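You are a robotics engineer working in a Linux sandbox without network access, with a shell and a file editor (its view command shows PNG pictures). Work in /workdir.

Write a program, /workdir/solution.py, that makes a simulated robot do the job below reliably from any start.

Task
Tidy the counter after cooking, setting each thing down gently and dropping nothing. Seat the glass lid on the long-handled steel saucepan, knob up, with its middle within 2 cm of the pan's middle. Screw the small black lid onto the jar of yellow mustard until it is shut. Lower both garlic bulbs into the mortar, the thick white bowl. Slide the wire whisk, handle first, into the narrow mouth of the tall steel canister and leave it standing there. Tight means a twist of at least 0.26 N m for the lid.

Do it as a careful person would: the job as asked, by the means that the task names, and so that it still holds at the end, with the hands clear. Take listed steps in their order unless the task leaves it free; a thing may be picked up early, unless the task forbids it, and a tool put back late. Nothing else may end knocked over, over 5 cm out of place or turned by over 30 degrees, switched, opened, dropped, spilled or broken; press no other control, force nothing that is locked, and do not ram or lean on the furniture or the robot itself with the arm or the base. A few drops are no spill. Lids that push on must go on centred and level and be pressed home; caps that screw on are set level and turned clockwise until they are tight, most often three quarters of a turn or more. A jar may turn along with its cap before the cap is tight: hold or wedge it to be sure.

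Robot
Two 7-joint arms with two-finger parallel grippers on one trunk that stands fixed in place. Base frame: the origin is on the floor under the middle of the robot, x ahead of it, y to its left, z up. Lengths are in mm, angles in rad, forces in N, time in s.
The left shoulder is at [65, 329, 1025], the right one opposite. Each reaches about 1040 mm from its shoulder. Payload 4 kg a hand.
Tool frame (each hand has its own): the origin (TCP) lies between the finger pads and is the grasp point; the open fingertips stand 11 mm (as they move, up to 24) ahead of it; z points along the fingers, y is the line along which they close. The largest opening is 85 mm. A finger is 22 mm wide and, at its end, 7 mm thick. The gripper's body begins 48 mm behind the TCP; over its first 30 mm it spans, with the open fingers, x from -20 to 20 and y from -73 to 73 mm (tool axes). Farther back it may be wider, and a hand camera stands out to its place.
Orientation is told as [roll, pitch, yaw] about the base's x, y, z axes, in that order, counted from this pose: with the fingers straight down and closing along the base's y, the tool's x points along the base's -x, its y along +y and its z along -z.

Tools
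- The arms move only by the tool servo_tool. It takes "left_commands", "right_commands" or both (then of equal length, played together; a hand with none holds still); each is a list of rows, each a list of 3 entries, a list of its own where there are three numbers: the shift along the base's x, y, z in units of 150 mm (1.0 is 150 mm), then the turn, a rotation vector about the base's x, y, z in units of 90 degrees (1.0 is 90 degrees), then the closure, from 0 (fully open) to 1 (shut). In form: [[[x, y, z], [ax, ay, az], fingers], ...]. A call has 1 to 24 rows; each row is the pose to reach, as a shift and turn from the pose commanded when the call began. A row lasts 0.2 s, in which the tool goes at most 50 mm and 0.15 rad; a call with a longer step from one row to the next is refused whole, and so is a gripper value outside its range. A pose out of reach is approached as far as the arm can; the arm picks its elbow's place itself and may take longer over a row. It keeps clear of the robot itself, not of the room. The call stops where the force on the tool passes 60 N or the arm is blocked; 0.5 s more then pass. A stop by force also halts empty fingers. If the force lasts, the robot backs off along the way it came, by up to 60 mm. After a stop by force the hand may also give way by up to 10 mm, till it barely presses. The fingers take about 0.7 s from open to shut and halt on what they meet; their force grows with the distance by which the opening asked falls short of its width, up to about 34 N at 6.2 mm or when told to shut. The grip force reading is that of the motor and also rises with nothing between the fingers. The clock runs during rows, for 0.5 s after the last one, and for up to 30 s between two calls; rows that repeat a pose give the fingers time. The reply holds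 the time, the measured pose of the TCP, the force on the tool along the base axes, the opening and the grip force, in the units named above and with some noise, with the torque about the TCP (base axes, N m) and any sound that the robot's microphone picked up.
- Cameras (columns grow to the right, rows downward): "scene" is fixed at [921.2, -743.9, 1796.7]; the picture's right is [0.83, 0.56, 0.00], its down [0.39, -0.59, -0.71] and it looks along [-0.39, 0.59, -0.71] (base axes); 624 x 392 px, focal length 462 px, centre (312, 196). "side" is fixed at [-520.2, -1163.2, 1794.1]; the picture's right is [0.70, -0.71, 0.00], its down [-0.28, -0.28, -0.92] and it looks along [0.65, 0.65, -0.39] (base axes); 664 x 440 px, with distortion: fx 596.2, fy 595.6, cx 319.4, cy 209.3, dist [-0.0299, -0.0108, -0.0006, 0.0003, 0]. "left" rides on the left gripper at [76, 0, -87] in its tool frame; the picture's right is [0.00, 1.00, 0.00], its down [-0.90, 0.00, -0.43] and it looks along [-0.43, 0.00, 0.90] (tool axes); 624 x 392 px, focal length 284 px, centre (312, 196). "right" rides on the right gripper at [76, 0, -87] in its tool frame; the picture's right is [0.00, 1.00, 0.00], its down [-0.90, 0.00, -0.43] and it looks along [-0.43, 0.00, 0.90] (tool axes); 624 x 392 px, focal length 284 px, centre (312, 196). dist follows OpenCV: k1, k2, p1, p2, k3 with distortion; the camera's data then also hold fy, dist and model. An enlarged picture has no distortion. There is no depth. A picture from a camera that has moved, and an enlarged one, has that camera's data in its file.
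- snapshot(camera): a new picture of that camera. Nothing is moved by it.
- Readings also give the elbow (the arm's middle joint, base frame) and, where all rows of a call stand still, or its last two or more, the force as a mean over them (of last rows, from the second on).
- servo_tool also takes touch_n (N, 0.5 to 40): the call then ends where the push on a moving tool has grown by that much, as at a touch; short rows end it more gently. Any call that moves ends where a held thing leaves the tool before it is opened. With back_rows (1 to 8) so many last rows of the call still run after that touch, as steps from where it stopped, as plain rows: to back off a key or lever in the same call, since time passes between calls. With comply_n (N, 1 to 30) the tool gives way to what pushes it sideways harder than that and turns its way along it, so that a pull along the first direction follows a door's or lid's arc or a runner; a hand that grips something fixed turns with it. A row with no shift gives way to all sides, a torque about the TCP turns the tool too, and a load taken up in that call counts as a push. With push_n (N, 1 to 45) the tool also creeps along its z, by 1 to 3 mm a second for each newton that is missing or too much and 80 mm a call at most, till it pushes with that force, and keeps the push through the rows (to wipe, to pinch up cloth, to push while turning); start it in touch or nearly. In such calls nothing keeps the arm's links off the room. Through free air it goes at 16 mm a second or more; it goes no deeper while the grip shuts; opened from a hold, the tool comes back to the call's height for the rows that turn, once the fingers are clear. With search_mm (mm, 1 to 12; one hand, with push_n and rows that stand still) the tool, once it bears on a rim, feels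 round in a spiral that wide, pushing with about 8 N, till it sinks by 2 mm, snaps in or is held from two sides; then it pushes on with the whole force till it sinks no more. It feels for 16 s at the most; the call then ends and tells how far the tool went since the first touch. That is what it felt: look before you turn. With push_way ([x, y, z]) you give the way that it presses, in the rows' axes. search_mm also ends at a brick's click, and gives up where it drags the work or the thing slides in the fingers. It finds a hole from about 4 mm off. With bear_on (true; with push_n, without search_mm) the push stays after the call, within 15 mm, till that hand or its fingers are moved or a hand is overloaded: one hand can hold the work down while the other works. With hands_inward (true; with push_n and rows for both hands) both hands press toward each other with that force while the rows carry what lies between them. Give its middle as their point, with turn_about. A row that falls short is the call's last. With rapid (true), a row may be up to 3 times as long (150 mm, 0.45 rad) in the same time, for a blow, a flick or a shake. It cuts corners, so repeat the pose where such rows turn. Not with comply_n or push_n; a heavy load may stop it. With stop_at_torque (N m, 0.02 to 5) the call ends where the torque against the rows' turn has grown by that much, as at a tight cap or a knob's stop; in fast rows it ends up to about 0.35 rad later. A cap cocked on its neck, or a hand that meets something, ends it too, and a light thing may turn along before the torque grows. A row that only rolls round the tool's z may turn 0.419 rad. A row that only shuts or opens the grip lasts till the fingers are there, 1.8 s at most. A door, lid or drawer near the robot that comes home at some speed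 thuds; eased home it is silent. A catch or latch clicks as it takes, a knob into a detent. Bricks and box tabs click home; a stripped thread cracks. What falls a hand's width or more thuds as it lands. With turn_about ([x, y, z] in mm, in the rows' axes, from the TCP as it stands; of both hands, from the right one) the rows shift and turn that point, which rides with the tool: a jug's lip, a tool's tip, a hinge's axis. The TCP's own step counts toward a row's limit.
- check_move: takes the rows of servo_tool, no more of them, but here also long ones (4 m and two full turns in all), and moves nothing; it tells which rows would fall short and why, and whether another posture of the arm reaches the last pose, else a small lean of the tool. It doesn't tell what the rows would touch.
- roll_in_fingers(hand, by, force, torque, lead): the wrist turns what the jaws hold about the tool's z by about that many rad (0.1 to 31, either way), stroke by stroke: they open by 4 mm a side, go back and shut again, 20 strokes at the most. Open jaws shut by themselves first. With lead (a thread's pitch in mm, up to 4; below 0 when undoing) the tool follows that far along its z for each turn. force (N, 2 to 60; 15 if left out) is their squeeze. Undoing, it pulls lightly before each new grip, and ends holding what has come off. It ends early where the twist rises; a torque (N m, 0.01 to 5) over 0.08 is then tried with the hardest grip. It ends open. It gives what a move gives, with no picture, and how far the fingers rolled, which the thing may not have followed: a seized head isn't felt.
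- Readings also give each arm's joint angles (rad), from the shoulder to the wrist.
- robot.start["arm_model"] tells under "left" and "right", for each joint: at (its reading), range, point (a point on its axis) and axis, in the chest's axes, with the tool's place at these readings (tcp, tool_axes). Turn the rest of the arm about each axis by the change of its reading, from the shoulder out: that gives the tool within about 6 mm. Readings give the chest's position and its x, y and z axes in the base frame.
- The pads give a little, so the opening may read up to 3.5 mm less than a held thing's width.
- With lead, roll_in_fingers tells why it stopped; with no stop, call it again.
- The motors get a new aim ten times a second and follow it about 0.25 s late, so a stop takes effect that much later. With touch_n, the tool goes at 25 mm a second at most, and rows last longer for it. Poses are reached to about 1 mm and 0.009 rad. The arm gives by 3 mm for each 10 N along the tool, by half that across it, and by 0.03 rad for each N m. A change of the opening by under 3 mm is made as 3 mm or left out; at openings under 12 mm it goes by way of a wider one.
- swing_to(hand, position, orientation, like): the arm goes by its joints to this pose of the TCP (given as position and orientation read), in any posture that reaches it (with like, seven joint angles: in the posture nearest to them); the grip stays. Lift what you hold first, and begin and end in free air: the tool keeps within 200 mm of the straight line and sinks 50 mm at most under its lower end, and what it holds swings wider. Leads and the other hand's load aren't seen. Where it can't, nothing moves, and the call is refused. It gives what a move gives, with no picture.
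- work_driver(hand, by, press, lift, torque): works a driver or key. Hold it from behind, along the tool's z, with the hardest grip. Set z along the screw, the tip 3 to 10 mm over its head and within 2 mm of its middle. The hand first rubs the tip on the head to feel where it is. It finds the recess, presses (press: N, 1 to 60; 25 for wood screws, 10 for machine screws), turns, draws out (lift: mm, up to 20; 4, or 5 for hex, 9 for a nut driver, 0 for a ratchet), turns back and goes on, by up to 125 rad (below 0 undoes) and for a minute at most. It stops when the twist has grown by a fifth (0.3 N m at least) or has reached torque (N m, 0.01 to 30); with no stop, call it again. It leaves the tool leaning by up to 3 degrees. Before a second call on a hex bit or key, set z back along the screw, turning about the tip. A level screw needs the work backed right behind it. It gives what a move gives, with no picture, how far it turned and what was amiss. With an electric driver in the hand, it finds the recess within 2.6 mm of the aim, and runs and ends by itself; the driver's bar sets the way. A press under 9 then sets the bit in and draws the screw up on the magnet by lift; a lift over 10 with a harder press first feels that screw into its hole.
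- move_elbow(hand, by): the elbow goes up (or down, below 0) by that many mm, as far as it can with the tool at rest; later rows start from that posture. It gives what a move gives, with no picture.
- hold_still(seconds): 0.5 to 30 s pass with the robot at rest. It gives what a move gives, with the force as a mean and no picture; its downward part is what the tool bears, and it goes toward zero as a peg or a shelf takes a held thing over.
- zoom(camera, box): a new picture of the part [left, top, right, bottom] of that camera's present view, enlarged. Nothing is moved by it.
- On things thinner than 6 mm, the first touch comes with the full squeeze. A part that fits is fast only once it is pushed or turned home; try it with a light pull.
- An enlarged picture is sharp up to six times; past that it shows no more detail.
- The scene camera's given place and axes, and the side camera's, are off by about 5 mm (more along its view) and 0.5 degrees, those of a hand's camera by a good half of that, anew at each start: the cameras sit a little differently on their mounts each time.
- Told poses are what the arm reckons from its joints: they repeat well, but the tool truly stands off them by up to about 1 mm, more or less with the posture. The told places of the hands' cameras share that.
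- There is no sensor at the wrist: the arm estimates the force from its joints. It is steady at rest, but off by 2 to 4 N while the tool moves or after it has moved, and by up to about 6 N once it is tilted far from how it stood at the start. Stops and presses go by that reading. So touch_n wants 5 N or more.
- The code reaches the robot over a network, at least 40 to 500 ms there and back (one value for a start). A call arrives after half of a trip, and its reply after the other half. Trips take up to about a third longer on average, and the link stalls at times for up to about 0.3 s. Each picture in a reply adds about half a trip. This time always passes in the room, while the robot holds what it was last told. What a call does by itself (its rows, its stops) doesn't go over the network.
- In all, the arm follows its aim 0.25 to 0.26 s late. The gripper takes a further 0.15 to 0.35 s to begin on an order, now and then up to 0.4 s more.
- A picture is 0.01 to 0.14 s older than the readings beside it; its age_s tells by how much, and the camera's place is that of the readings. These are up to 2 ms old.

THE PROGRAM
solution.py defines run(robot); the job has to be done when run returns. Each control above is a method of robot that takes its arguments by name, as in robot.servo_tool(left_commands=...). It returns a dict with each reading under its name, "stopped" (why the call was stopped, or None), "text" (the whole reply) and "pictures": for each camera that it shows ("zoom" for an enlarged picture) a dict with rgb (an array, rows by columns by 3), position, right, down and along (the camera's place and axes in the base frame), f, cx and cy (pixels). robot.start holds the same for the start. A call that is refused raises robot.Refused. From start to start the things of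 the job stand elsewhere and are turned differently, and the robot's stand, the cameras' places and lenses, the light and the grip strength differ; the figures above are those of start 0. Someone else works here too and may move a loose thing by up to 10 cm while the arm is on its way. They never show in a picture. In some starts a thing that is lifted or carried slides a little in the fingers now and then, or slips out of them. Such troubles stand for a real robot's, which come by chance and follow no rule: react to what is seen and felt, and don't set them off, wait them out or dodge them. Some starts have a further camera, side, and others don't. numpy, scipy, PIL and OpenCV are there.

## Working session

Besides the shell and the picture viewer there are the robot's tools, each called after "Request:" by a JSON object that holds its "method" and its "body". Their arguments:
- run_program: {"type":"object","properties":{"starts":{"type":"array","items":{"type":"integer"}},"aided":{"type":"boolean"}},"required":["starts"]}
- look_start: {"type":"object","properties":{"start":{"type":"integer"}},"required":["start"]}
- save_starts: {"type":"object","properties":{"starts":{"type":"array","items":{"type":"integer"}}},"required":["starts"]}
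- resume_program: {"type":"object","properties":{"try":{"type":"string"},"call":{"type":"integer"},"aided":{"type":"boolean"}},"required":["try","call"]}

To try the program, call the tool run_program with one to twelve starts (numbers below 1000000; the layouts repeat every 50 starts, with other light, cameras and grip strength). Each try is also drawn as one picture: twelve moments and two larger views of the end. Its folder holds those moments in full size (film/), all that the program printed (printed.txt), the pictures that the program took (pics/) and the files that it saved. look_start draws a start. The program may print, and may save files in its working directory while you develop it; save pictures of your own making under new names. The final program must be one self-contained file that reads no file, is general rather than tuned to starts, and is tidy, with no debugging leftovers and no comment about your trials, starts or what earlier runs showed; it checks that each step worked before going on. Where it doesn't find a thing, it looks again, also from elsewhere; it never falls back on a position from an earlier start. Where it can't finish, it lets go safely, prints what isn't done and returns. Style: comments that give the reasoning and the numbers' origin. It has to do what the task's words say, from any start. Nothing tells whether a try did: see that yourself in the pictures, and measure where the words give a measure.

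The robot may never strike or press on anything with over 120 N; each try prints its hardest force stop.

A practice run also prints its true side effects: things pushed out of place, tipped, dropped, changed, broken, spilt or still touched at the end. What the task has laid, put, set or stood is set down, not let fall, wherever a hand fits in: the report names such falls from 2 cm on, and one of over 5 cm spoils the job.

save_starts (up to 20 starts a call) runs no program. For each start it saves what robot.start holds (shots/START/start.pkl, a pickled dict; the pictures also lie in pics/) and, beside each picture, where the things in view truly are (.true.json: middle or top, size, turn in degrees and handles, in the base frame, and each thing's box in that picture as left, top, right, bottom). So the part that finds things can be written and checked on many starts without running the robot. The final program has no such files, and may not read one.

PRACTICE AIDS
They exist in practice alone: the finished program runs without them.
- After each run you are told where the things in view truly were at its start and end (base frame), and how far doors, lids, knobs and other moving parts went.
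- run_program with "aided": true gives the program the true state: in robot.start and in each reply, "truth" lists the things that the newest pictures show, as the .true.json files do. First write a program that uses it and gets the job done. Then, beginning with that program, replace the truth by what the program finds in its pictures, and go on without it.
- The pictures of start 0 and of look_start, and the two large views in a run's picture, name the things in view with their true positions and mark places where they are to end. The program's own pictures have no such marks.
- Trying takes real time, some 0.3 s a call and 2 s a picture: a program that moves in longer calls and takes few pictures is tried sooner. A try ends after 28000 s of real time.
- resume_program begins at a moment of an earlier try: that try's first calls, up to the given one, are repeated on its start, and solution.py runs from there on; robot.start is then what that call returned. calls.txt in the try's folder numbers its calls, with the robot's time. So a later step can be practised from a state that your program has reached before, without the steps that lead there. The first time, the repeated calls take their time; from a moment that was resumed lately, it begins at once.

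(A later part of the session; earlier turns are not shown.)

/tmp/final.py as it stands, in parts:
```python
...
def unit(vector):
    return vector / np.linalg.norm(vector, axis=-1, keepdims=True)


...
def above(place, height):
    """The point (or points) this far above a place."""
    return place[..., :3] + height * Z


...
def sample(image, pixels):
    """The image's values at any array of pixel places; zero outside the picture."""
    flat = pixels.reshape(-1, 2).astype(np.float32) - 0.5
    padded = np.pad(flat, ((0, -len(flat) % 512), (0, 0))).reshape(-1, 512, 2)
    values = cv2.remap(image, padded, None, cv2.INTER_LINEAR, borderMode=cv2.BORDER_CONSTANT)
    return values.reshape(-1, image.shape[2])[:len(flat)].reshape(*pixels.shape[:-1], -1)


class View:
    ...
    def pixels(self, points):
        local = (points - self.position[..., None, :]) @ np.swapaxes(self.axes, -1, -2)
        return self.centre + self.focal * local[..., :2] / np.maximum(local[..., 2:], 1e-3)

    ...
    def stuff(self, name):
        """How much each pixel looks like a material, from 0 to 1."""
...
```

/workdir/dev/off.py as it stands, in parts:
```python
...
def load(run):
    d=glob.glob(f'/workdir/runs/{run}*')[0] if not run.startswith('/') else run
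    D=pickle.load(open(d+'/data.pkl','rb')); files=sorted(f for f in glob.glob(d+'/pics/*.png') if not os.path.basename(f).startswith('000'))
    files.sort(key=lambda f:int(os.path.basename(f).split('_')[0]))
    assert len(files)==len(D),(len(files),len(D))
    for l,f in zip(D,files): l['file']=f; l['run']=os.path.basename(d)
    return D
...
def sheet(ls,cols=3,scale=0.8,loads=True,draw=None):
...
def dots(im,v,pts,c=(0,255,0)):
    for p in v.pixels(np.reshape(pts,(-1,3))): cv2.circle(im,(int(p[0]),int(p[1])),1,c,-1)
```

```bash
cd /workdir && cat src/a_head.py src/e_arm.py src/d_calib.py
```

```text
"""Tidy the counter: glass lid on the pan, cap on the jar, garlic in the mortar, whisk in the canister.

The things are found by matching their measured outlines to the pictures of the two hand cameras.
Each is looked at again just before the hand commits to it, and each step is checked afterwards.
Lengths are in mm and angles in degrees, unless a name or a comment says otherwise.
"""
import contextlib
import copy

import cv2
import numpy as np
from scipy.signal import find_peaks
from scipy.spatial.transform import Rotation

# Sizes, measured on the things themselves; heights count from the counter's top.
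COUNTER = 915.0
LID_RADIUS, KNOB_RADIUS, KNOB_HEIGHT = 90.0, 20.3, 52.0
PAN_RADIUS, PAN_HEIGHT = 89.0, 97.0
LID_RISE = 86.0                  # the seated glass lid lies this far above the counter
JAR_RADIUS, JAR_HEIGHT = 30.0, 86.0
CAP_RADIUS, CAP_HEIGHT = 25.5, 13.0
CAP_RISE = 79.0                  # the black lid lies this far up on the jar's neck ...
THREAD, PITCH = 3.5, 4.0         # ... and goes down by this much, and so much a turn
GARLIC_RADIUS, GARLIC_MIDDLE = 24.0, 19.0
MORTAR_RADIUS, MORTAR_BORE, MORTAR_HEIGHT, MORTAR_FLOOR = 70.0, 61.0, 91.0, 30.0
CANISTER_RADIUS, CANISTER_HEIGHT, MOUTH_RADIUS = 29.0, 180.0, 20.4
WHISK_LENGTH, HANDLE_LENGTH, HANDLE_RADIUS = 294.0, 161.0, 9.0
TOASTER_HEIGHT = 190.0

X, Y, Z = np.eye(3)
CAMERA = np.array([76.0, 0.0, -87.0])    # in the tool frame


# ---------------------------------------------------------------- geometry

def turn(axis, degrees):
    """The rotation matrix for a turn about a unit axis."""
    return Rotation.from_rotvec(np.radians(degrees) * np.asarray(axis, float)).as_matrix()


FINGERS_DOWN = np.diag([-1.0, 1.0, -1.0])  # the tool's axes at orientation [0, 0, 0]


def attitude(azimuth, tilt, lean=0.0):
    """The tool's axes when it points toward an azimuth, tilted up from straight down.

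    The camera is then on the far, upper side, where it sees the counter ahead of the fingers.
    lean rolls the whole sideways, about the level line toward the azimuth.
    """
    return turn(Z, azimuth) @ turn(X, lean) @ turn(Y, -tilt) @ turn(Z, 180) @ FINGERS_DOWN


def pose_at(point, azimuth, tilt, lean=0.0, held=(0, 0, 0)):
    """A pose is [x, y, z, azimuth, tilt, lean]; this one brings a point of the tool frame to a point."""
    return np.array([*(point - attitude(azimuth, tilt, lean) @ held), azimuth, tilt, lean])


def plumb(point, azimuth, held):
    """The pose that stands a held thing upright on a point; held is its foot and axis in the tool frame."""
    foot, axis = held
    return pose_at(point, azimuth, *np.degrees([np.arctan2(axis[0], -axis[2]), -np.arcsin(axis[1])]), held=foot)


def shifted(pose, shift):
    return pose + [*shift, 0, 0, 0]


def backed(pose, distance):
    return shifted(pose, -distance * attitude(*pose[3:])[:, 2])


def in_room(points, pose):
    return pose[:3] + points @ attitude(*pose[3:]).T


def in_tool(points, pose):
    return (points - pose[:3]) @ attitude(*pose[3:])


def heading(degrees):
    return np.array([np.cos(np.radians(degrees)), np.sin(np.radians(degrees)), 0.0])


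def bearing(vector):
    return float(np.degrees(np.arctan2(vector[1], vector[0])))


def unit(vector):
    return vector / np.linalg.norm(vector, axis=-1, keepdims=True)


def apart(a, b):
    """The distance between two places as seen from above."""
    return float(np.hypot(a[0] - b[0], a[1] - b[1]))


def above(place, height):
    """The point (or points) this far above a place."""
    return place[..., :3] + height * Z


def spokes(count):
    """Level unit vectors all round."""
    angles = np.arange(count) * 2 * np.pi / count
    return np.stack([np.cos(angles), np.sin(angles), np.zeros(count)], -1)


def grid(*axes):
    return np.stack(np.meshgrid(*axes, indexing="ij"), -1).reshape(-1, len(axes))


def box_points(low, high, spacing=9.0):
    """Points on the faces of a box."""
    low, high = np.minimum(low, high), np.maximum(low, high)
    points = grid(*[np.linspace(a, b, int((b - a) / spacing) + 2) for a, b in zip(low, high)])
    return points[(np.isclose(points, low) | np.isclose(points, high)).any(1)]


def tube_points(start, end, radius, spacing=20.0):
    """Points on the side of a cylinder."""
    along = unit(end - start)
    side = unit(np.cross(along, X if abs(along[0]) < 0.8 else Y))
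    ring = radius * spokes(12)[:, :2] @ np.array([side, np.cross(along, side)])
    centres = np.linspace(start, end, int(np.linalg.norm(end - start) / spacing) + 2)
    return (centres[:, None] + ring).reshape(-1, 3)


def fingertip(opening):
    """How far the tips stand ahead of the TCP: they swing on 57 mm links, from 11 (open) to 25."""
    return np.sqrt(57.0 ** 2 - (opening / 2 - 4.9) ** 2) - 32.0


def hand_parts(opening):
    """The hand's convex parts as points in the tool frame, measured from pictures of it."""
    tip, half = fingertip(opening), opening / 2
    parts = [box_points([-20, -43, -105], [20, 43, -48]),        # palm
             box_points([65, -15, -117], [98, 15, -85]),         # camera
             box_points([35, -45, -173], [76, 45, -137]),        # the module behind the camera
             box_points([-58, -25, -122], [-38, 25, -85]),       # the box opposite the camera
             tube_points(-105 * Z, -165 * Z, 38), tube_points(-165 * Z, -310 * Z, 45)]
    rear = [np.interp(opening, [0, 51, 85], table) for table in ([57, 66, 68], [-70, -81, -92])]
    for side in (np.array([1, 1, 1]), np.array([1, -1, 1])):
        parts.append(side * box_points([-11, half, tip - 37], [11, half + 7.5, tip]))      # pad
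        parts.append(side * box_points([-8, half + 6, tip - 40], [8, half + 12.5, tip - 8]))
        outline = np.concatenate([np.linspace([half + 12.5, tip - 35], [half + 31, tip - 46], 4),
                                  np.linspace([half + 31, tip - 46], rear, 6)])
        knuckle = np.linspace([half + 7, tip - 38], [20, -62], 6)
        parts.append(side * np.array([[x, y, z] for reach, line in ((13.5, outline), (19.5, knuckle))
                                      for x in (-reach, 0, reach) for y, z in line]))
    return parts


# ---------------------------------------------------------------- the arms

class Trouble(Exception):
    """Something is not as planned: the step has to begin again, with a fresh look."""


def eased(*poses, speed=40.0):
    """Rows (mm each at the most) along a line of poses that start and end softly."""
    poses = np.array(poses)
    steps = np.diff(poses, axis=0)
    effort = np.maximum(np.linalg.norm(steps[:, :3], axis=1) / speed, np.linalg.norm(steps[:, 3:], axis=1) / 7)
    effort = np.concatenate([[0], np.cumsum(effort + 1e-6)])
    time = np.linspace(0, 1, int(1.5 * effort[-1] + (2 if effort[-1] < 0.02 else 4)))[1:]
    done = (3 * time ** 2 - 2 * time ** 3) * effort[-1]    # peaks at 1.5 times the mean speed
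    return list(np.stack([np.interp(done, effort, column) for column in poses.T], -1))


class Arm:
    UPPER, FORE, HAND = 420.8, 314.3, 309.5    # shoulder to elbow to wrist to TCP, from the arm model
    STRETCH = 724.0                            # shoulder to wrist, 11 short of a straight arm

    def __init__(self, robot, readings, name, side):
        self.robot, self.readings, self.name = robot, readings, name
        self.shoulder = np.array([60.0, 330.0 * side, 1025.0])
        self.home = pose_at([430, 420 * side, 1285], 0, 42)    # clear of the other hand's work
        self.closure, self.fix = 0.0, np.zeros(4)
        self.load = np.empty((0, 3))    # the outline of what it carries, in the tool frame
        self.held = None                # the foot and the axis of that, likewise
        self.taken_at = None            # the pose at which it can be put back
        self.engaged = False            # it has a part in the present step and must stay where it is

    def call(self, control, **arguments):
        try:
            reply = getattr(self.robot, control)(**arguments)
        except self.robot.Refused as refusal:
            raise Trouble(f"{control} was refused: {refusal}") from None
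        self.readings.update(reply)
        return reply

    def reading(self, name):
        return np.array(self.readings[f"{self.name}_{name}"], float)

    @property
    def opening(self):
        return float(np.clip(self.reading("gripper_width"), 0, 85))

    @property
    def pose(self):
        axes = Rotation.from_euler("xyz", self.reading("orientation")).as_matrix() @ FINGERS_DOWN
        azimuth, lean, pitch = Rotation.from_matrix(axes @ attitude(0, 0).T).as_euler("ZXY", degrees=True)
        return np.array([*self.reading("position"), azimuth, -pitch, lean])

    @property
    def wound_up(self):
        """While the upper arm is about plumb, the first joint can drift, and then runs into its limit."""
        first, second, *_, wrist, _ = self.reading("joint angles")
        return wrist > 0 and abs(first) > (0.7 if second < 0.2 else 2.2)

    def parts(self):
        """The hand and the forearm where they are now, as convex sets of points."""
        pose = self.pose
        forearm = tube_points(backed(pose, self.HAND)[:3], self.reading("elbow"), 46)
        return [in_room(part, pose) for part in hand_parts(self.opening)] + [forearm]

    def reaches(self, pose):
        """Whether a pose can be held with the elbow up and the wrist bent by under 110 (of 117)."""
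        line = backed(pose, self.HAND)[:3] - self.shoulder
        length, line = np.linalg.norm(line), unit(line)
        if not 290 < length < self.STRETCH:
            return False
        bend = np.arccos((length ** 2 + self.FORE ** 2 - self.UPPER ** 2) / (2 * length * self.FORE))
        forearm = np.cos(bend) * line - np.sin(bend) * unit(Z - line[2] * line)
        return forearm @ attitude(*pose[3:])[:, 2] > np.cos(np.radians(110))

    def within_reach(self, pose):
        """The pose, drawn toward the shoulder at the same height if it is too far away."""
        line = backed(pose, self.HAND)[:3] - self.shoulder
        excess = np.hypot(*line[:2]) - np.sqrt(max(self.STRETCH ** 2 - line[2] ** 2, 1))
        return shifted(pose, -max(excess, 0) * unit(line * [1, 1, 0]))

    def play(self, poses, **guard):
        """Send poses as rows, 24 to a call; tells why it stopped, if it did."""
        start = self.pose
        for first in range(0, len(poses), 24):
            back, rows = attitude(*start[3:]).T, []
            for pose in poses[first:first + 24]:
                rotation = Rotation.from_matrix(attitude(*pose[3:]) @ back).as_rotvec()
                rows.append([((pose - start)[:3] / 150).tolist(), (rotation / (np.pi / 2)).tolist(), self.closure])
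            stopped = self.call("servo_tool", **{f"{self.name}_commands": rows}, **guard)["stopped"]
            if stopped:
                return stopped
            start = pose
        return None

    def follow(self, poses):
        stopped = self.play(poses)
        if stopped or np.linalg.norm((self.pose - poses[-1])[:3]) > 10:
            raise Trouble(f"the {self.name} hand did not get there: {stopped or 'out of reach'}")

    def move(self, goal, speed=30.0):
        self.follow(eased(self.pose, goal, speed=speed))

    def creep(self, goal, step=2.0, force=6.0):
        """Go slowly toward a pose; tells whether a touch ended that early."""
        start = self.pose
        rows = np.linspace(start, goal, int(np.linalg.norm((goal - start)[:3]) / step) + 2)[1:]
        stopped = self.play(list(rows), touch_n=force)
        if stopped and "as much as was asked" not in stopped:
            raise Trouble(f"the {self.name} hand was stopped: {stopped}")
        return bool(stopped)

    def feel(self, goal, expected, step=2.0):
        """Creep to a pose, or to a touch that is within the expected distance of it or comes twice.

        The force is only estimated and now and then shows a touch where there is none.
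        Tells how far short of the pose the hand stopped.
        """
        way, before = unit((goal - self.pose)[:3]), np.inf
        for _ in range(5):
            touched = self.creep(goal, step)
            short = float((goal - self.pose)[:3] @ way)
            if not touched or short < expected or abs(short - before) < 2.5:
                break
            before = short
            self.move(shifted(goal, -(short + 4) * way))
        return short if touched else 0.0

    def open_to(self, opening):
        self.closure = float(np.clip(1 - opening / 85, 0, 1))
        self.play([self.pose])

    def swing(self, pose, wrist=1.2):
        """Go by the joints, in free air, to a posture with the elbow up and this bend of the wrist."""
        orientation = Rotation.from_matrix(attitude(*pose[3:]) @ FINGERS_DOWN).as_euler("xyz")
        for _ in range(5):    # the search for a way fails now and then by chance
            with contextlib.suppress(Trouble):
                return self.call("swing_to", hand=self.name, position=pose[:3].tolist(),
                                 orientation=orientation.tolist(), like=[0, 0, 0, 1.5, 0, wrist, 0])
        raise Trouble(f"the {self.name} arm finds no way to change its posture")


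def camera_fix(picture, opening):
    """A hand camera's mounting error, from where the open fingertips show in its picture.

    The told camera is off by some 3 mm, more than the cap or the mortar forgives. The pads' dark
    outline has a known place and lies about as far away as the things to be gripped. The picture's
    camera must be given in the tool frame.
    """
    view, tip, half = View(picture), fingertip(opening), opening / 2
    lines = (([-11, half, tip - 29], [-11, half, tip - 6], -Y),                  # the pad's far edge
             ([-5, half, tip], [6, half, tip], -Y),                              # its end
             ([10, half + 2, tip - 2.1], [10, half + 5, tip - 2.1], Z),          # its rounded near corner
             ([11, half + 6.25, tip - 8], [11, half + 6.25, tip - 4], Y))        # its back

    def finger(fixes, slack, side):
        total = 0
        for start, end, outward in lines:
            points = np.linspace(start, end, 10)
            points = np.array([points, points + unit(np.subtract(end, start)), points + outward]) * [1, side, 1]
            local = (points - view.position) @ view.axes.T - fixes[:, None, None, :3]
            # Picture places as complex numbers, so that a roll is a product.
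            flat = (local[..., 0] + 1j * local[..., 1]) / local[..., 2] \
                * np.exp(1j * np.radians(fixes[:, 3]))[:, None, None]
            normal = 1j * (flat[:, 1] - flat[:, 0])
            normal *= np.sign((normal.conj() * (flat[:, 2] - flat[:, 0])).real) / abs(normal)
            pixels = view.centre + view.focal * np.stack([flat[:, 0].real, flat[:, 0].imag], -1)
            slope = sample(view.slopes(2 * slack), pixels)
            total = total + (slope[..., 0] * normal.real + slope[..., 1] * normal.imag).mean(-1)
        return np.maximum(total, 0)

    # Searching along the line of sight to the fingers, 1 in 4 below the camera's own axis, keeps
    # their place in the picture and their size apart.
    shear = np.eye(4)
    shear[2, 1] = 0.25

    def score(tried, slack):
        return finger(tried @ shear, slack, 1) * finger(tried @ shear, slack, -1)

    coarse = grid(*[np.arange(-8, 8.1, 0.8)] * 2, np.arange(-12, 12.1, 1.5), [0])
    return climb(score, coarse[np.argmax(score(coarse, 1.0))], [0.5, 0.5, 1.0, 0.25], 0.04)[0] @ shear
```

```bash
cd /workdir && cat src/b_vision.py src/c_models.py; cat dev/off.py dev/wrap.py
```

```text
# ---------------------------------------------------------------- pictures

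def sample(image, pixels):
    """The image's values at any array of pixel places; zero outside the picture."""
    flat = pixels.reshape(-1, 2).astype(np.float32) - 0.5
    padded = np.pad(flat, ((0, -len(flat) % 512), (0, 0))).reshape(-1, 512, 2)
    values = cv2.remap(image, padded, None, cv2.INTER_LINEAR, borderMode=cv2.BORDER_CONSTANT)
    return values.reshape(-1, image.shape[2])[:len(flat)].reshape(*pixels.shape[:-1], -1)


class View:
    """One picture, to be read at points of the room. What the robot itself hides is left out."""

    def __init__(self, picture, hidden=(), fix=(0, 0, 0, 0)):
        """fix corrects the told camera: a shift along its own axes and a roll about its view."""
        axes = np.array([picture["right"], picture["down"], picture["along"]], float)
        self.position = np.array(picture["position"], float) + np.array(fix[:3]) @ axes
        self.axes = turn(Z, fix[3]) @ axes
        self.focal, self.centre = picture["f"], np.array([picture["cx"], picture["cy"]], float)
        rgb = picture["rgb"].astype(np.float32) + 8   # the offset keeps the grain in black harmless
        clear = np.ones(rgb.shape[:2], np.uint8)
        for part in hidden:
            part = part[(part - self.position) @ self.axes[2] > 25]    # past the camera's own case
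            if len(part) > 2:
                outline = np.clip(self.pixels(part), -5000, 5000).astype(np.int32)
                cv2.fillConvexPoly(clear, cv2.convexHull(outline), 0)
        self.clear = cv2.erode(clear, np.ones((9, 9), np.uint8)).astype(np.float32)
        # The counter fills most of the brighter half of a picture, so it sets what counts as
        # white and as neutral, whatever the camera's gain and colour cast.
        light = rgb.mean(2)
        bright = light >= np.median(light)
        self.light = light / np.median(light[bright])
        logs = np.log(cv2.GaussianBlur(rgb, (0, 0), 1.2))
        warmth = logs[..., 0] - (logs[..., 1] + logs[..., 2]) / 2
        self.warmth = warmth - np.median(warmth[bright])
        yellow = logs[..., 1] - logs[..., 2]
        self.yellow = yellow - np.median(yellow[bright])
        self.layers = {}

    def pixels(self, points):
        local = (points - self.position[..., None, :]) @ np.swapaxes(self.axes, -1, -2)
        return self.centre + self.focal * local[..., :2] / np.maximum(local[..., 2:], 1e-3)

    def upright(self, feet, axes):
        """The view as from each of many leaning things: one of them stands upright at the origin."""
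        across = unit(np.cross(axes, X))
        frames = np.stack([np.cross(across, axes), across, axes], -1)
        view = copy.copy(self)
        view.position, view.axes = ((self.position - feet)[:, None] @ frames)[:, 0], self.axes @ frames
        return view

    def sight(self, points):
        """The share of these points that lie in the picture and are not behind the robot."""
        return float(sample(self.stuff("black"), self.pixels(points))[..., 1].mean())

    def slopes(self, blur):
        """The brightness gradient, scaled so that it reads as the height of a step."""
        blur = round(2 * max(1.0, blur)) / 2
        if blur not in self.layers:
            soft = cv2.GaussianBlur(self.light, (0, 0), blur)
            gain = 2.5 * np.hypot(blur, 0.8) / 8
            self.layers[blur] = np.dstack([gain * cv2.Sobel(soft, cv2.CV_32F, 1, 0),
                                           gain * cv2.Sobel(soft, cv2.CV_32F, 0, 1),
                                           self.clear]).astype(np.float32)
        return self.layers[blur]

    def stuff(self, name):
        """How much each pixel looks like a material, from 0 to 1."""
        if name not in self.layers:
            # Against the counter, garlic is warmer by 0.05 to 0.08 and mustard by over 0.25;
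            # black plastic has under a third of its brightness and steel about two thirds.
            share = {"black": lambda: (0.48 - self.light) / 0.15,
                     "light": lambda: self.light / 1.5,
                     "mustard": lambda: (np.minimum(self.warmth, self.yellow) - 0.12) / 0.13,
                     "garlic": lambda: np.minimum(np.minimum((self.warmth - 0.02) / 0.03,
                                                             (0.19 - self.warmth) / 0.05),
                                                  (self.light - 0.45) / 0.15)}[name]()
            self.layers[name] = np.dstack([np.clip(share, 0, 1) * self.clear, self.clear]).astype(np.float32)
        return self.layers[name]


def pooled(readings):
    """The mean of (values, seen) over all views; a view of under 60 % of the points counts less."""
    total = sum(values.sum(-1) for values, _ in readings)
    return total / np.maximum(sum(seen.sum(-1) for _, seen in readings), 0.6 * readings[0][1].shape[-1])


def edges(view, points, outward, slack, faint, sign):
    """How well an edge runs through each point, from -1 to 1, and whether the point is in sight.

    outward is the outline's normal at each point, slack the misfit (mm) to be forgiven and faint
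    the step in brightness that counts as half an edge. With sign +1 the outer side must be the
    brighter, with -1 the darker; with 0 either will do.
    """
    pixels = view.pixels(points)
    normal = unit(view.pixels(points + 0.5 * outward) - pixels + 1e-6)
    distance = np.median(np.linalg.norm(points[:, 0] - view.position, axis=-1))
    found = sample(view.slopes(0.5 * slack * view.focal / distance), pixels)
    across = (found[..., :2] * normal).sum(-1)
    power = (found[..., :2] ** 2).sum(-1)
    if sign:
        value = sign * across / np.sqrt(power + 3 * faint ** 2)
    else:
        value = (2 * across ** 2 - power) / (power + faint ** 2)
    return value * found[..., 2], found[..., 2]


def share(views, points, name):
    """The share of these points (last axis but one) that show a material."""
    found = [sample(view.stuff(name), view.pixels(points)) for view in views]
    return pooled([(values[..., 0], values[..., 1]) for values in found])


def rim(views, centres, radius, slack, faint, sign=0):
    """How well level circles about these centres match edges in the pictures."""
    outward = spokes(48 if radius > 40 else 24)
    return pooled([edges(view, centres[:, None] + radius * outward, outward, slack, faint, sign) for view in views])


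def drum(views, places, radius, height, slack, faint):
    """How well the outline of a dark, flat cylinder matches: the lower rim near, the upper one far."""
    outward, readings = spokes(32), []
    for view in views:
        far = ((view.position - places)[:, None] * outward).sum(-1, keepdims=True) < radius
        readings.append(edges(view, places[:, None] + far * height * Z + radius * outward, outward, slack, faint, +1))
    return pooled(readings)


def disc(views, centres, radius, name):
    """The share of level discs about these centres that shows a material."""
    return share(views, centres[:, None] + radius * np.concatenate([spokes(10), spokes(5) / 2]), name)


def climb(score, guess, steps, finest):
    """Refine a guess on ever finer grids, until the first step has shrunk to finest."""
    guess, steps = np.array(guess, float), np.array(steps, float)
    offsets = grid(*[np.arange(-2, 3) if step else [0] for step in steps])
    while True:
        tried = guess + offsets * steps
        scores = score(tried, steps[0])
        guess = tried[np.argmax(scores)]
        if steps[0] <= finest:
            return guess, float(scores.max())
        steps = steps / 2


# ---------------------------------------------------------------- what the things look like
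# A place is the middle of a thing's underside. Each model scores rows of candidate places from
# about 0 (nothing there) to 1; slack is the misfit (mm) that it forgives.

def like_cap_outline(views, places, slack):
    # Seen from low down, the black lid's top mirrors the room, and only its outline tells.
    return drum(views, places, 25, 12, slack, 0.12)


def like_cap(views, places, slack):
    return disc(views, above(places, 12), 20, "black") * like_cap_outline(views, places, slack)


def like_band(views, places, slack):
    # The glass lid's steel band, which is all that shows of it while the fingers hide the knob.
    return (rim(views, above(places, 12), 82.5, slack, 0.05) + rim(views, above(places, 9), 90, slack, 0.05)) / 2


def like_lid(views, places, slack):
    knob = above(places, 55)
    knob = disc(views, knob, 16, "black") * rim(views, knob, KNOB_RADIUS, slack, 0.08, +1)
    band = rim(views, above(places, 12), 82.5, max(slack, 3), 0.05)   # the steel band's inner edge
    return knob * np.clip(0.3 + 1.4 * band, 0, 1)


def like_pan(views, places, slack):
    # The flared lip's two edges, round an inside that is darker than the counter.
    slack = max(slack, 2)
    lip = rim(views, above(places, 93), 88, slack, 0.05) + rim(views, above(places, 84), 85, slack, 0.05, +1)
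    return lip / 2 * np.clip((0.95 - 1.5 * disc(views, above(places, 60), 60, "light")) / 0.15, 0.3, 1)


def like_mortar(views, places, slack):
    # The rim is out of round by 2 mm and barely brighter than the counter, hence the wide slack
    # and the low threshold. Being white all through tells it from the pan and the glass lid.
    slack = max(slack, 3)
    lip = rim(views, above(places, 90), 67.5, slack, 0.02) + rim(views, above(places, 82), 63, slack, 0.02, +1)
    dark = share(views, above(places, 90)[:, None] + 65 * spokes(24), "black")
    return lip / 2 * (1 - dark) * (1 - disc(views, above(places, 70), 50, "black")) ** 2


def like_canister(views, places, slack):
    mouth = above(places, CANISTER_HEIGHT)
    return disc(views, mouth, 16, "black") * rim(views, mouth, MOUTH_RADIUS, slack, 0.1, +1)


def like_jar(views, places, slack):
    # Mustard shows over the label, from 54 to 66 up; the glass lip is a thin dark ring at 84.
    slack, lip = max(slack, 2), above(places, 84)
    filling = np.minimum(disc(views, above(places, 58), 20, "mustard") / 0.75, 1)
    around = share(views, above(places, 56)[:, None] + 38 * spokes(16), "mustard")
    glass = (rim(views, lip, 22.8 + slack / 4, slack, 0.05, +1) + rim(views, lip, 20.3 - slack / 4, slack, 0.05, -1)
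             + rim(views, above(places, 54), 29, slack, 0.05, +1))
    return filling * (1 - around) * (0.42 + 0.26 * glass)


def like_garlic(views, places, slack):
    # The floor is as warm as garlic, so the paler ground and the ring of shade round it count too.
    middle, slack = above(places, 14), max(slack, 3)
    ground = share(views, middle[:, None] + 28 * spokes(16), "garlic")
    shade = rim(views, middle, 22, slack, 0.03, -1) + rim(views, above(places, 10), 28, slack, 0.02, +1)
    return disc(views, middle, 19, "garlic") * (1 - 0.8 * ground) * np.maximum(0.2 + 0.65 * shade, 0)


def like_toaster(views, places, slack):
    # Only an obstacle: two black slots in its top, 166 by 32, running away from the robot.
    top = above(places, TOASTER_HEIGHT)[:, None]
    slots = grid(np.linspace(-76, 76, 7), [-38, -18, 18, 38], [0])
    steel = np.concatenate([grid(np.linspace(-76, 76, 5), [-56, 0, 56], [0]),
                            grid([-102, -94, 94], [-36, -20, 20, 36], [0])])
    return share(views, top + slots, "black") * (1 - share(views, top + steel, "black")) ** 2


def like_handle(views, places, slack):
    # The upright whisk's handle: two parallel edges, most often with the darker side between them.
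    line, scores = above(places[:, None], np.linspace(4, HANDLE_LENGTH - 11, 20)[:, None]), []
    for view in views:
        side = np.broadcast_to(unit(np.cross(Z, places - view.position))[:, None], line.shape)
        for sign in (0, +1):
            (one, seen), (other, _) = [edges(view, line + 7.5 * out, out, slack, 0.03, sign) for out in (side, -side)]
            scores.append(pooled([(np.maximum(np.minimum(one, other), sign - 1), seen)]))
    return np.mean(scores, 0)


def lying(places):
    """Butts and ways of whisks that lie at these places, each with its heading as a fourth number.

    The whisk rests on its butt and its wires, so it rises by 4 degrees.
    """
    angle = np.radians(places[..., 3])
    ways = unit(np.stack([np.cos(angle), np.sin(angle), np.full(angle.shape, 0.075)], -1))
    return above(places, 19) - WHISK_LENGTH / 2 * ways, ways


# The outline of the whisk's wires: distance from the butt, half width.
WIRES = np.array([[172, 5.5], [187, 9.5], [202, 13.5], [217, 17.5], [232, 21.5], [247, 25.3],
                  [262, 27.5], [274, 24.5], [285, 16], [291, 7]])


def along_whisk(views, butts, ways, profile, slack, faint, sign):
    """How well edges match both sides of such an outline, for whisks with these butts and ways."""
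    butts, ways, slope, readings = butts[:, None, None], ways[:, None, None], unit(np.gradient(profile, axis=0)), []
    for view in views:
        side = unit(np.cross(ways, butts - view.position))
        side = np.concatenate([side, -side], 1)
        points = (butts + profile[:, :1] * ways + profile[:, 1:] * side).reshape(len(butts), -1, 3)
        outward = (slope[:, :1] * side - slope[:, 1:] * ways).reshape(points.shape)
        readings.append(edges(view, points, outward, slack, faint, sign))
    return pooled(readings)


def like_whisk(views, places, slack):
    stance, slack = lying(places), max(slack, 2)
    wires = along_whisk(views, *stance, WIRES + [0, 0.4 * slack + 0.5], slack, 0.02, +1)
    handle = along_whisk(views, *stance, grid(np.linspace(8, HANDLE_LENGTH - 8, 8), [6.5]), slack, 0.03, 0)
    return wires * np.sqrt(np.maximum(handle, 0))


def whisk_slide(views, pose, held):
    """How far the whisk has slid toward the fingertips, to about 3, from how small its wires look."""
    butt, way = held

    def score(rows, _):
        # From so near, the wires glint, so any edge counts; but none may lie outside the outline.
        turns = Rotation.from_rotvec(rows[:, 2:] * unit(np.cross(Y, way)), degrees=True)
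        butts = in_room(10 * Z + turns.apply(butt - 10 * Z) + rows[:, :2] @ [Z, way], pose)
        ways = turns.apply(way) @ attitude(*pose[3:]).T
        on, *outside = [along_whisk(views, butts, ways, WIRES + [0, wider], 1.0, 0.05, 0) for wider in (0.8, 3, 5)]
        return on - np.mean(outside, 0)

    coarse = grid(np.arange(-10, 25, 1.5), np.arange(-15, 15.1, 1.5), np.arange(-9, 9.1, 1))
    return climb(score, coarse[np.argmax(score(coarse, 1.5))], [1, 1, 0.5], 0.25)[0][0]


def whisk_guesses(views, low, high):
    """Places worth trying for a whisk: with its shade, the handle is a dark bar on the counter."""
    middle, span, guesses = np.add(low, high) / 2, apart(low, high) / 2, []
    for angle in range(-90, 90, 5):
        along, across = heading(angle), heading(angle + 90)
        places = [*middle, COUNTER] + grid(np.arange(-span, span, 36), np.arange(-span, span, 5)) @ [along, across]
        places = places[((places[:, :2] > low) & (places[:, :2] < high)).all(1)]
        line = above(places, 12)[:, None] + np.linspace(-50, 50, 4)[:, None] * along
        left, centre, right = [share(views, line + offset * across, "light") for offset in (24, 0, -24)]
        darker = np.minimum(left, right) - centre - np.abs(left - right) / 2
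        guesses += [[*(bar + shift * heading(way)), way] for bar in places[np.argsort(-darker)[:6]]
                    for way in (angle, angle - np.copysign(180, angle)) for shift in range(30, 110, 10)]
    return np.array(guesses)


def hanging(model, views, pose, held):
    """How a thing hangs in the fingers now, as (score, (foot, axis)), given how it hung before."""
    foot, axis = held

    def slid(rows):
        # It can swing about the pads' middles, rock across them, and slide along them both ways.
        turns = Rotation.from_rotvec(rows[:, :2] @ [Y, unit(np.cross(Y, axis))], degrees=True)
        return 10 * Z + turns.apply(foot - 10 * Z) + rows[:, 2:] @ [X, Z], turns.apply(axis)

    def score(rows, step):
        feet, axes = slid(rows)
        upright = [view.upright(in_room(feet, pose), axes @ attitude(*pose[3:]).T) for view in views]
        # Where the pictures cannot tell, the smaller slide is the likelier.
        return model(upright, np.zeros_like(feet), max(3 * step, 1.5)) - 0.005 * np.linalg.norm(rows, axis=1)

    coarse = grid(np.arange(-30, 30.1, 1.5), np.arange(-15, 15.1, 1.5), *[np.arange(-15, 15.1, 5)] * 2)
    scores = np.concatenate([score(part, 1.5) for part in np.array_split(coarse, 10)])
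    best, value = climb(score, coarse[np.argmax(scores)], [1, 1, 2.5, 2.5], 0.1)
    return value, tuple(part[0] for part in slid(best[None]))


def front_edge(views):
    """Where the counter begins (x): the wooden floor shows before it, with the colour of garlic."""
    xs = np.arange(300, 650, 3.0)
    line = grid(xs, np.linspace(-400, 300, 30), [COUNTER]).reshape(len(xs), -1, 3)
    floor = [share(views, line + offset * X, "garlic") for offset in (-18, -8, 8, 18)]
    return float(xs[np.argmax(floor[0] + floor[1] - floor[2] - floor[3])])
import pickle,glob,sys,os,numpy as np,cv2
exec(''.join(open(f).read() for f in sorted(glob.glob('/workdir/src/[a-z]_*.py'))))
def load(run):
    d=glob.glob(f'/workdir/runs/{run}*')[0] if not run.startswith('/') else run
    D=pickle.load(open(d+'/data.pkl','rb')); files=sorted(f for f in glob.glob(d+'/pics/*.png') if not os.path.basename(f).startswith('000'))
    files.sort(key=lambda f:int(os.path.basename(f).split('_')[0]))
    assert len(files)==len(D),(len(files),len(D))
    for l,f in zip(D,files): l['file']=f; l['run']=os.path.basename(d)
    return D
def hid(l,loads=True):
    o=[]
    for a in l['arms'].values():
        o+=[in_room(p,a['pose']) for p in hand_parts(a['opening'])]+[tube_points(backed(a['pose'],309.5)[:3],a['elbow'],46)]
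        if loads: o.append(in_room(a['load'],a['pose']))
    return o
def view(l,loads=True,fix=None):
    p=dict(l['pic'],rgb=cv2.imread(l['file'])[...,::-1])
    return View(p,hid(l,loads),l['arms'][l['cam']]['fix'] if fix is None else fix)
def tru(l,name): return [np.array(x['centre']) for x in l['truth'] if x['name']==name]
def sheet(ls,cols=3,scale=0.8,loads=True,draw=None):
    ims=[]
    for l in ls:
        im=cv2.imread(l['file']); v=view(l,loads)
        c,_=cv2.findContours((v.clear<0.5).astype(np.uint8),cv2.RETR_LIST,cv2.CHAIN_APPROX_SIMPLE); cv2.drawContours(im,c,-1,(0,0,255),1)
        if draw: draw(im,v,l)
        cv2.putText(im,f"{l['run'][-10:]} {l['n']} {l['cam']}",(4,14),0,0.5,(0,255,255)); ims.append(im)
    while len(ims)%cols: ims.append(ims[0]*0)
    m=np.vstack([np.hstack(ims[i:i+cols]) for i in range(0,len(ims),cols)])
    cv2.imwrite('/tmp/m1.png',cv2.resize(m,None,fx=scale,fy=scale,interpolation=cv2.INTER_AREA))
def dots(im,v,pts,c=(0,255,0)):
    for p in v.pixels(np.reshape(pts,(-1,3))): cv2.circle(im,(int(p[0]),int(p[1])),1,c,-1)


# ======== development wrapper (not part of the final program)
import pickle as _pk, traceback as _tb, sys as _sys, time as _time
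_LOG = open('log.txt', 'w'); _DATA = []; _N = [0]; _T = {}
def _log(*a): print(*a, file=_LOG, flush=True)
def _f(v, d=0): return '[' + ' '.join(f'{x:.{d}f}' for x in np.ravel(v)) + ']'
_NAMES = {'glass lid': 'saucepan lid', 'saucepan': 'saucepan', 'black lid': 'lid', 'jar': 'mustard jar', 'garlic': 'garlic bulb', 'mortar': 'mortar', 'whisk': 'whisk', 'canister': 'steel canister'}
def _where():
    names = [f.name for f in _tb.extract_stack() if f.name not in ('call', '_call', '_where', '<module>', 'run', '_run', 'play', 'follow', '<listcomp>', '_w') and f.filename == _where.__code__.co_filename]
    return '>'.join(names[-4:])
_call0 = Arm.call
def _call(self, control, **kw):
    r = _call0(self, control, **kw); _N[0] += 1
    if control == 'snapshot':
        t = r.get('truth'); t = (t['things'] if isinstance(t, dict) else t) or []
        _T.clear()
        for x in t: _T.setdefault(x['name'], []).append(x)
        K = _K[0]; p = r['pictures'][kw['camera']]
        _DATA.append(dict(n=_N[0], cam=kw['camera'], where=_where(), truth=t, pic={k: v for k, v in p.items() if k != 'rgb'},
                          arms={a.name: dict(pose=a.pose, opening=a.opening, elbow=a.reading('elbow'), fix=a.fix, load=a.load) for a in K.arms},
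                          places={th.name + str(i): th.place for i, th in enumerate(K.things)}))
        held = [(x['name'], _f(in_tool(np.array(x['centre']), a.pose)), x['tilt']) for a in K.arms if len(a.load) for x in t if x['name'] in _NAMES.values() and np.linalg.norm(np.array(x['centre']) - a.pose[:3]) < 80]
        _log(_N[0], 'PIC', kw['camera'], _where(), held or '')
    elif control != 'hold_still':
        a = self
        t = r.get('truth'); t = (t['things'] if isinstance(t, dict) else t) or []
        held = [(_f(in_tool(np.array(x['centre']), a.pose)), x['tilt']) for x in t if len(a.load) and x['name'] in _NAMES.values() and np.linalg.norm(np.array(x['centre']) - a.pose[:3]) < 90 and x['name'] not in ('mustard jar', 'mortar', 'saucepan')]
        _log(_N[0], f"t{r.get('clock'):.0f}", a.name[0].upper(), control[:5], _where(), _f(a.pose, 1), f'w{a.opening:.1f}', 'F' + _f(a.reading('wrist_force')), 'q' + _f(a.reading('joint angles'), 1),
             ('STOP ' + str(r['stopped'])[:90]) if r.get('stopped') else '', r.get('fingers rolled', ''), *held[:1], r.get('sound', '') or r.get('sounds', ''))
    return r
Arm.call = _call
_K = []
_init0 = Kitchen.__init__
def _init(self, robot): _init0(self, robot); _K.append(self)
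Kitchen.__init__ = _init
def _state(k):
    out = []
    for th in k.things:
        if th.score > LIKELY and th.place is not None:
            e = ''
            if _NAMES.get(th.name) in _T:
                e = _f(min((th.place[:2] - np.array(x['centre'][:2]) + ([0, 83] if th.name == 'saucepan' else 0) for x in _T[_NAMES[th.name]]), key=np.linalg.norm), 1)
            out.append(f'{th.name}{_f(np.delete(th.place, 2))}{th.score:.2f}{e}')
    _log('      ', ' '.join(out))
def _after(cls, name, fn):
    f0 = getattr(cls, name) if cls else globals()[name]
    def _w(*a, **k):
        r = f0(*a, **k); fn(r, *a); return r
    setattr(cls, name, _w) if cls else globals().__setitem__(name, _w)
_after(Kitchen, 'look', lambda r, k, *a: _state(k))

_after(Kitchen, 'survey', lambda r, k, *a: _log('   SURVEY edge', k.edge, [(th.name, None if th.place is None else _f(th.place), round(th.score, 2)) for th in k.things]))
_after(Kitchen, 'set_down', lambda r, *a: _log('   rests', round(r, 1)))
for _n, _fn in dict(whisk_slide=lambda r, *a: _log('   SLIDE', round(r, 1)), plan_hold=lambda r, *a: _log('   HOLD', r and (r[0], _f(r[1]))), bulbs_inside=lambda r, *a: _log('   inside', [_f(x) for x in r], [x['centre'] for x in _T.get('garlic bulb', [])], [x['centre'] for x in _T.get('mortar', [])]),
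                    hanging=lambda r, m, v, pose, h: _log('   HANG', m.__name__, round(r[0], 2), _f(h[0], 1), _f(h[1], 3), '->', _f(r[1][0], 1), _f(r[1][1], 3), 'tilt', round(np.degrees(np.arccos((attitude(*pose[3:]) @ r[1][1])[2])), 1), 'centre', _f(in_room(r[1][0] + {'like_handle': 147, 'like_cap_outline': 6.5, 'like_band': 29}[m.__name__] * r[1][1], pose), 1), [(x['centre'], x['tilt']) for x in _T.get({'like_handle': 'whisk', 'like_cap_outline': 'lid', 'like_band': 'saucepan lid'}[m.__name__], [])])).items():
    if _n in globals(): _after(None, _n, _fn)
_cr0 = Thing.refine
def _cr(self, views, guess):
    r = _cr0(self, views, guess)
    if 'screw_on' in _where() and self.name == 'black lid': _log('   CAP', round(guess[2] - COUNTER, 1), round(r[0], 2))
    return r
Thing.refine = _cr
_t0 = Trouble.__init__
def _ti(self, *a): _t0(self, *a); _log('   TROUBLE', a, _where())
Trouble.__init__ = _ti
_run = run
def run(robot):
    try: _run(robot)
    except Exception: _log(_tb.format_exc()); print(_tb.format_exc()[-600:])
    finally: _pk.dump(_DATA, open('data.pkl', 'wb')); _log('cpu', _time.process_time())
```

```bash
cd /workdir && grep -n "whisk_stands" runs/027_start58/log.txt | grep PIC; grep -n "whisk_stands" runs/027_start59/log.txt | grep PIC; cat > /tmp/ws.py <<'E'
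import sys; sys.path.insert(0,'/workdir/dev')
from off import *
ls=[]
for r in ('027_start58','027_start59','027_start60'):
    D=load(r)
    ls+=[l for l in D if 'whisk_stands' in l['where']]
def draw(im,v,l):
    c=[p for k,p in l['places'].items() if k.startswith('canister')][0]
    across = np.arange(-45, 45, 0.5)[:, None] * unit(np.cross(Z, c - v.position))
    lines = above(c, np.arange(205.0, 246, 5)[:, None, None]) + across
    light = sample(v.stuff("light"), v.pixels(lines))[..., 0]
    print(l['run'],l['n'],[len(find_peaks(-line, prominence=0.05, width=(0, 10))[0]) for line in light], c, [(x['name'],x['centre'],x['tilt']) for x in l['truth'] if x['name'] in('whisk','steel canister')])
    dots(im,v,lines[[0,-1]][:,[0,-1]])
sheet(ls,3,1.0,draw=draw)
E
python3 /tmp/ws.py
```

```text
234:241 PIC left sheathe_whisk>whisk_stands>views>pictures 
263:275 PIC left sheathe_whisk>whisk_stands>views>pictures 
217:224 PIC left sheathe_whisk>whisk_stands>views>pictures 
243:255 PIC left sheathe_whisk>whisk_stands>views>pictures 
276:292 PIC left sheathe_whisk>whisk_stands>views>pictures 
027_start58 241 [3, 2, 2, 2, 4, 3, 2, 1, 3] [ 582.75 -309.75  915.  ] [('whisk', [583.0, -310.0, 1066.0], 0), ('steel canister', [583.0, -309.0, 1005.0], 0)]
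027_start58 275 [3, 3, 5, 3, 3, 4, 2, 1, 2] [ 582.75 -307.5   915.  ] [('whisk', [583.0, -310.0, 1066.0], 0), ('steel canister', [583.0, -309.0, 1005.0], 0)]
027_start59 224 [0, 1, 1, 1, 2, 5, 5, 6, 5] [ 515. -320.  915.] [('whisk', [514.0, -319.0, 1066.0], 0), ('steel canister', [515.0, -320.0, 1005.0], 0)]
027_start59 255 [0, 1, 1, 1, 2, 4, 6, 7, 6] [ 515.25 -319.25  915.  ] [('whisk', [514.0, -319.0, 1066.0], 0), ('steel canister', [515.0, -320.0, 1005.0], 0)]
027_start59 292 [3, 2, 2, 1, 4, 4, 5, 6, 7] [ 512.75 -319.25  915.  ] [('whisk', [514.0, -319.0, 1066.0], 0), ('steel canister', [515.0, -320.0, 1005.0], 0)]
027_start60 257 [7, 7, 7, 7, 5, 7, 7, 7, 5] [ 651. -422.  915.] [('whisk', [651.0, -414.0, 1066.0], 3), ('steel canister', [651.0, -424.0, 1005.0], 0)]
```

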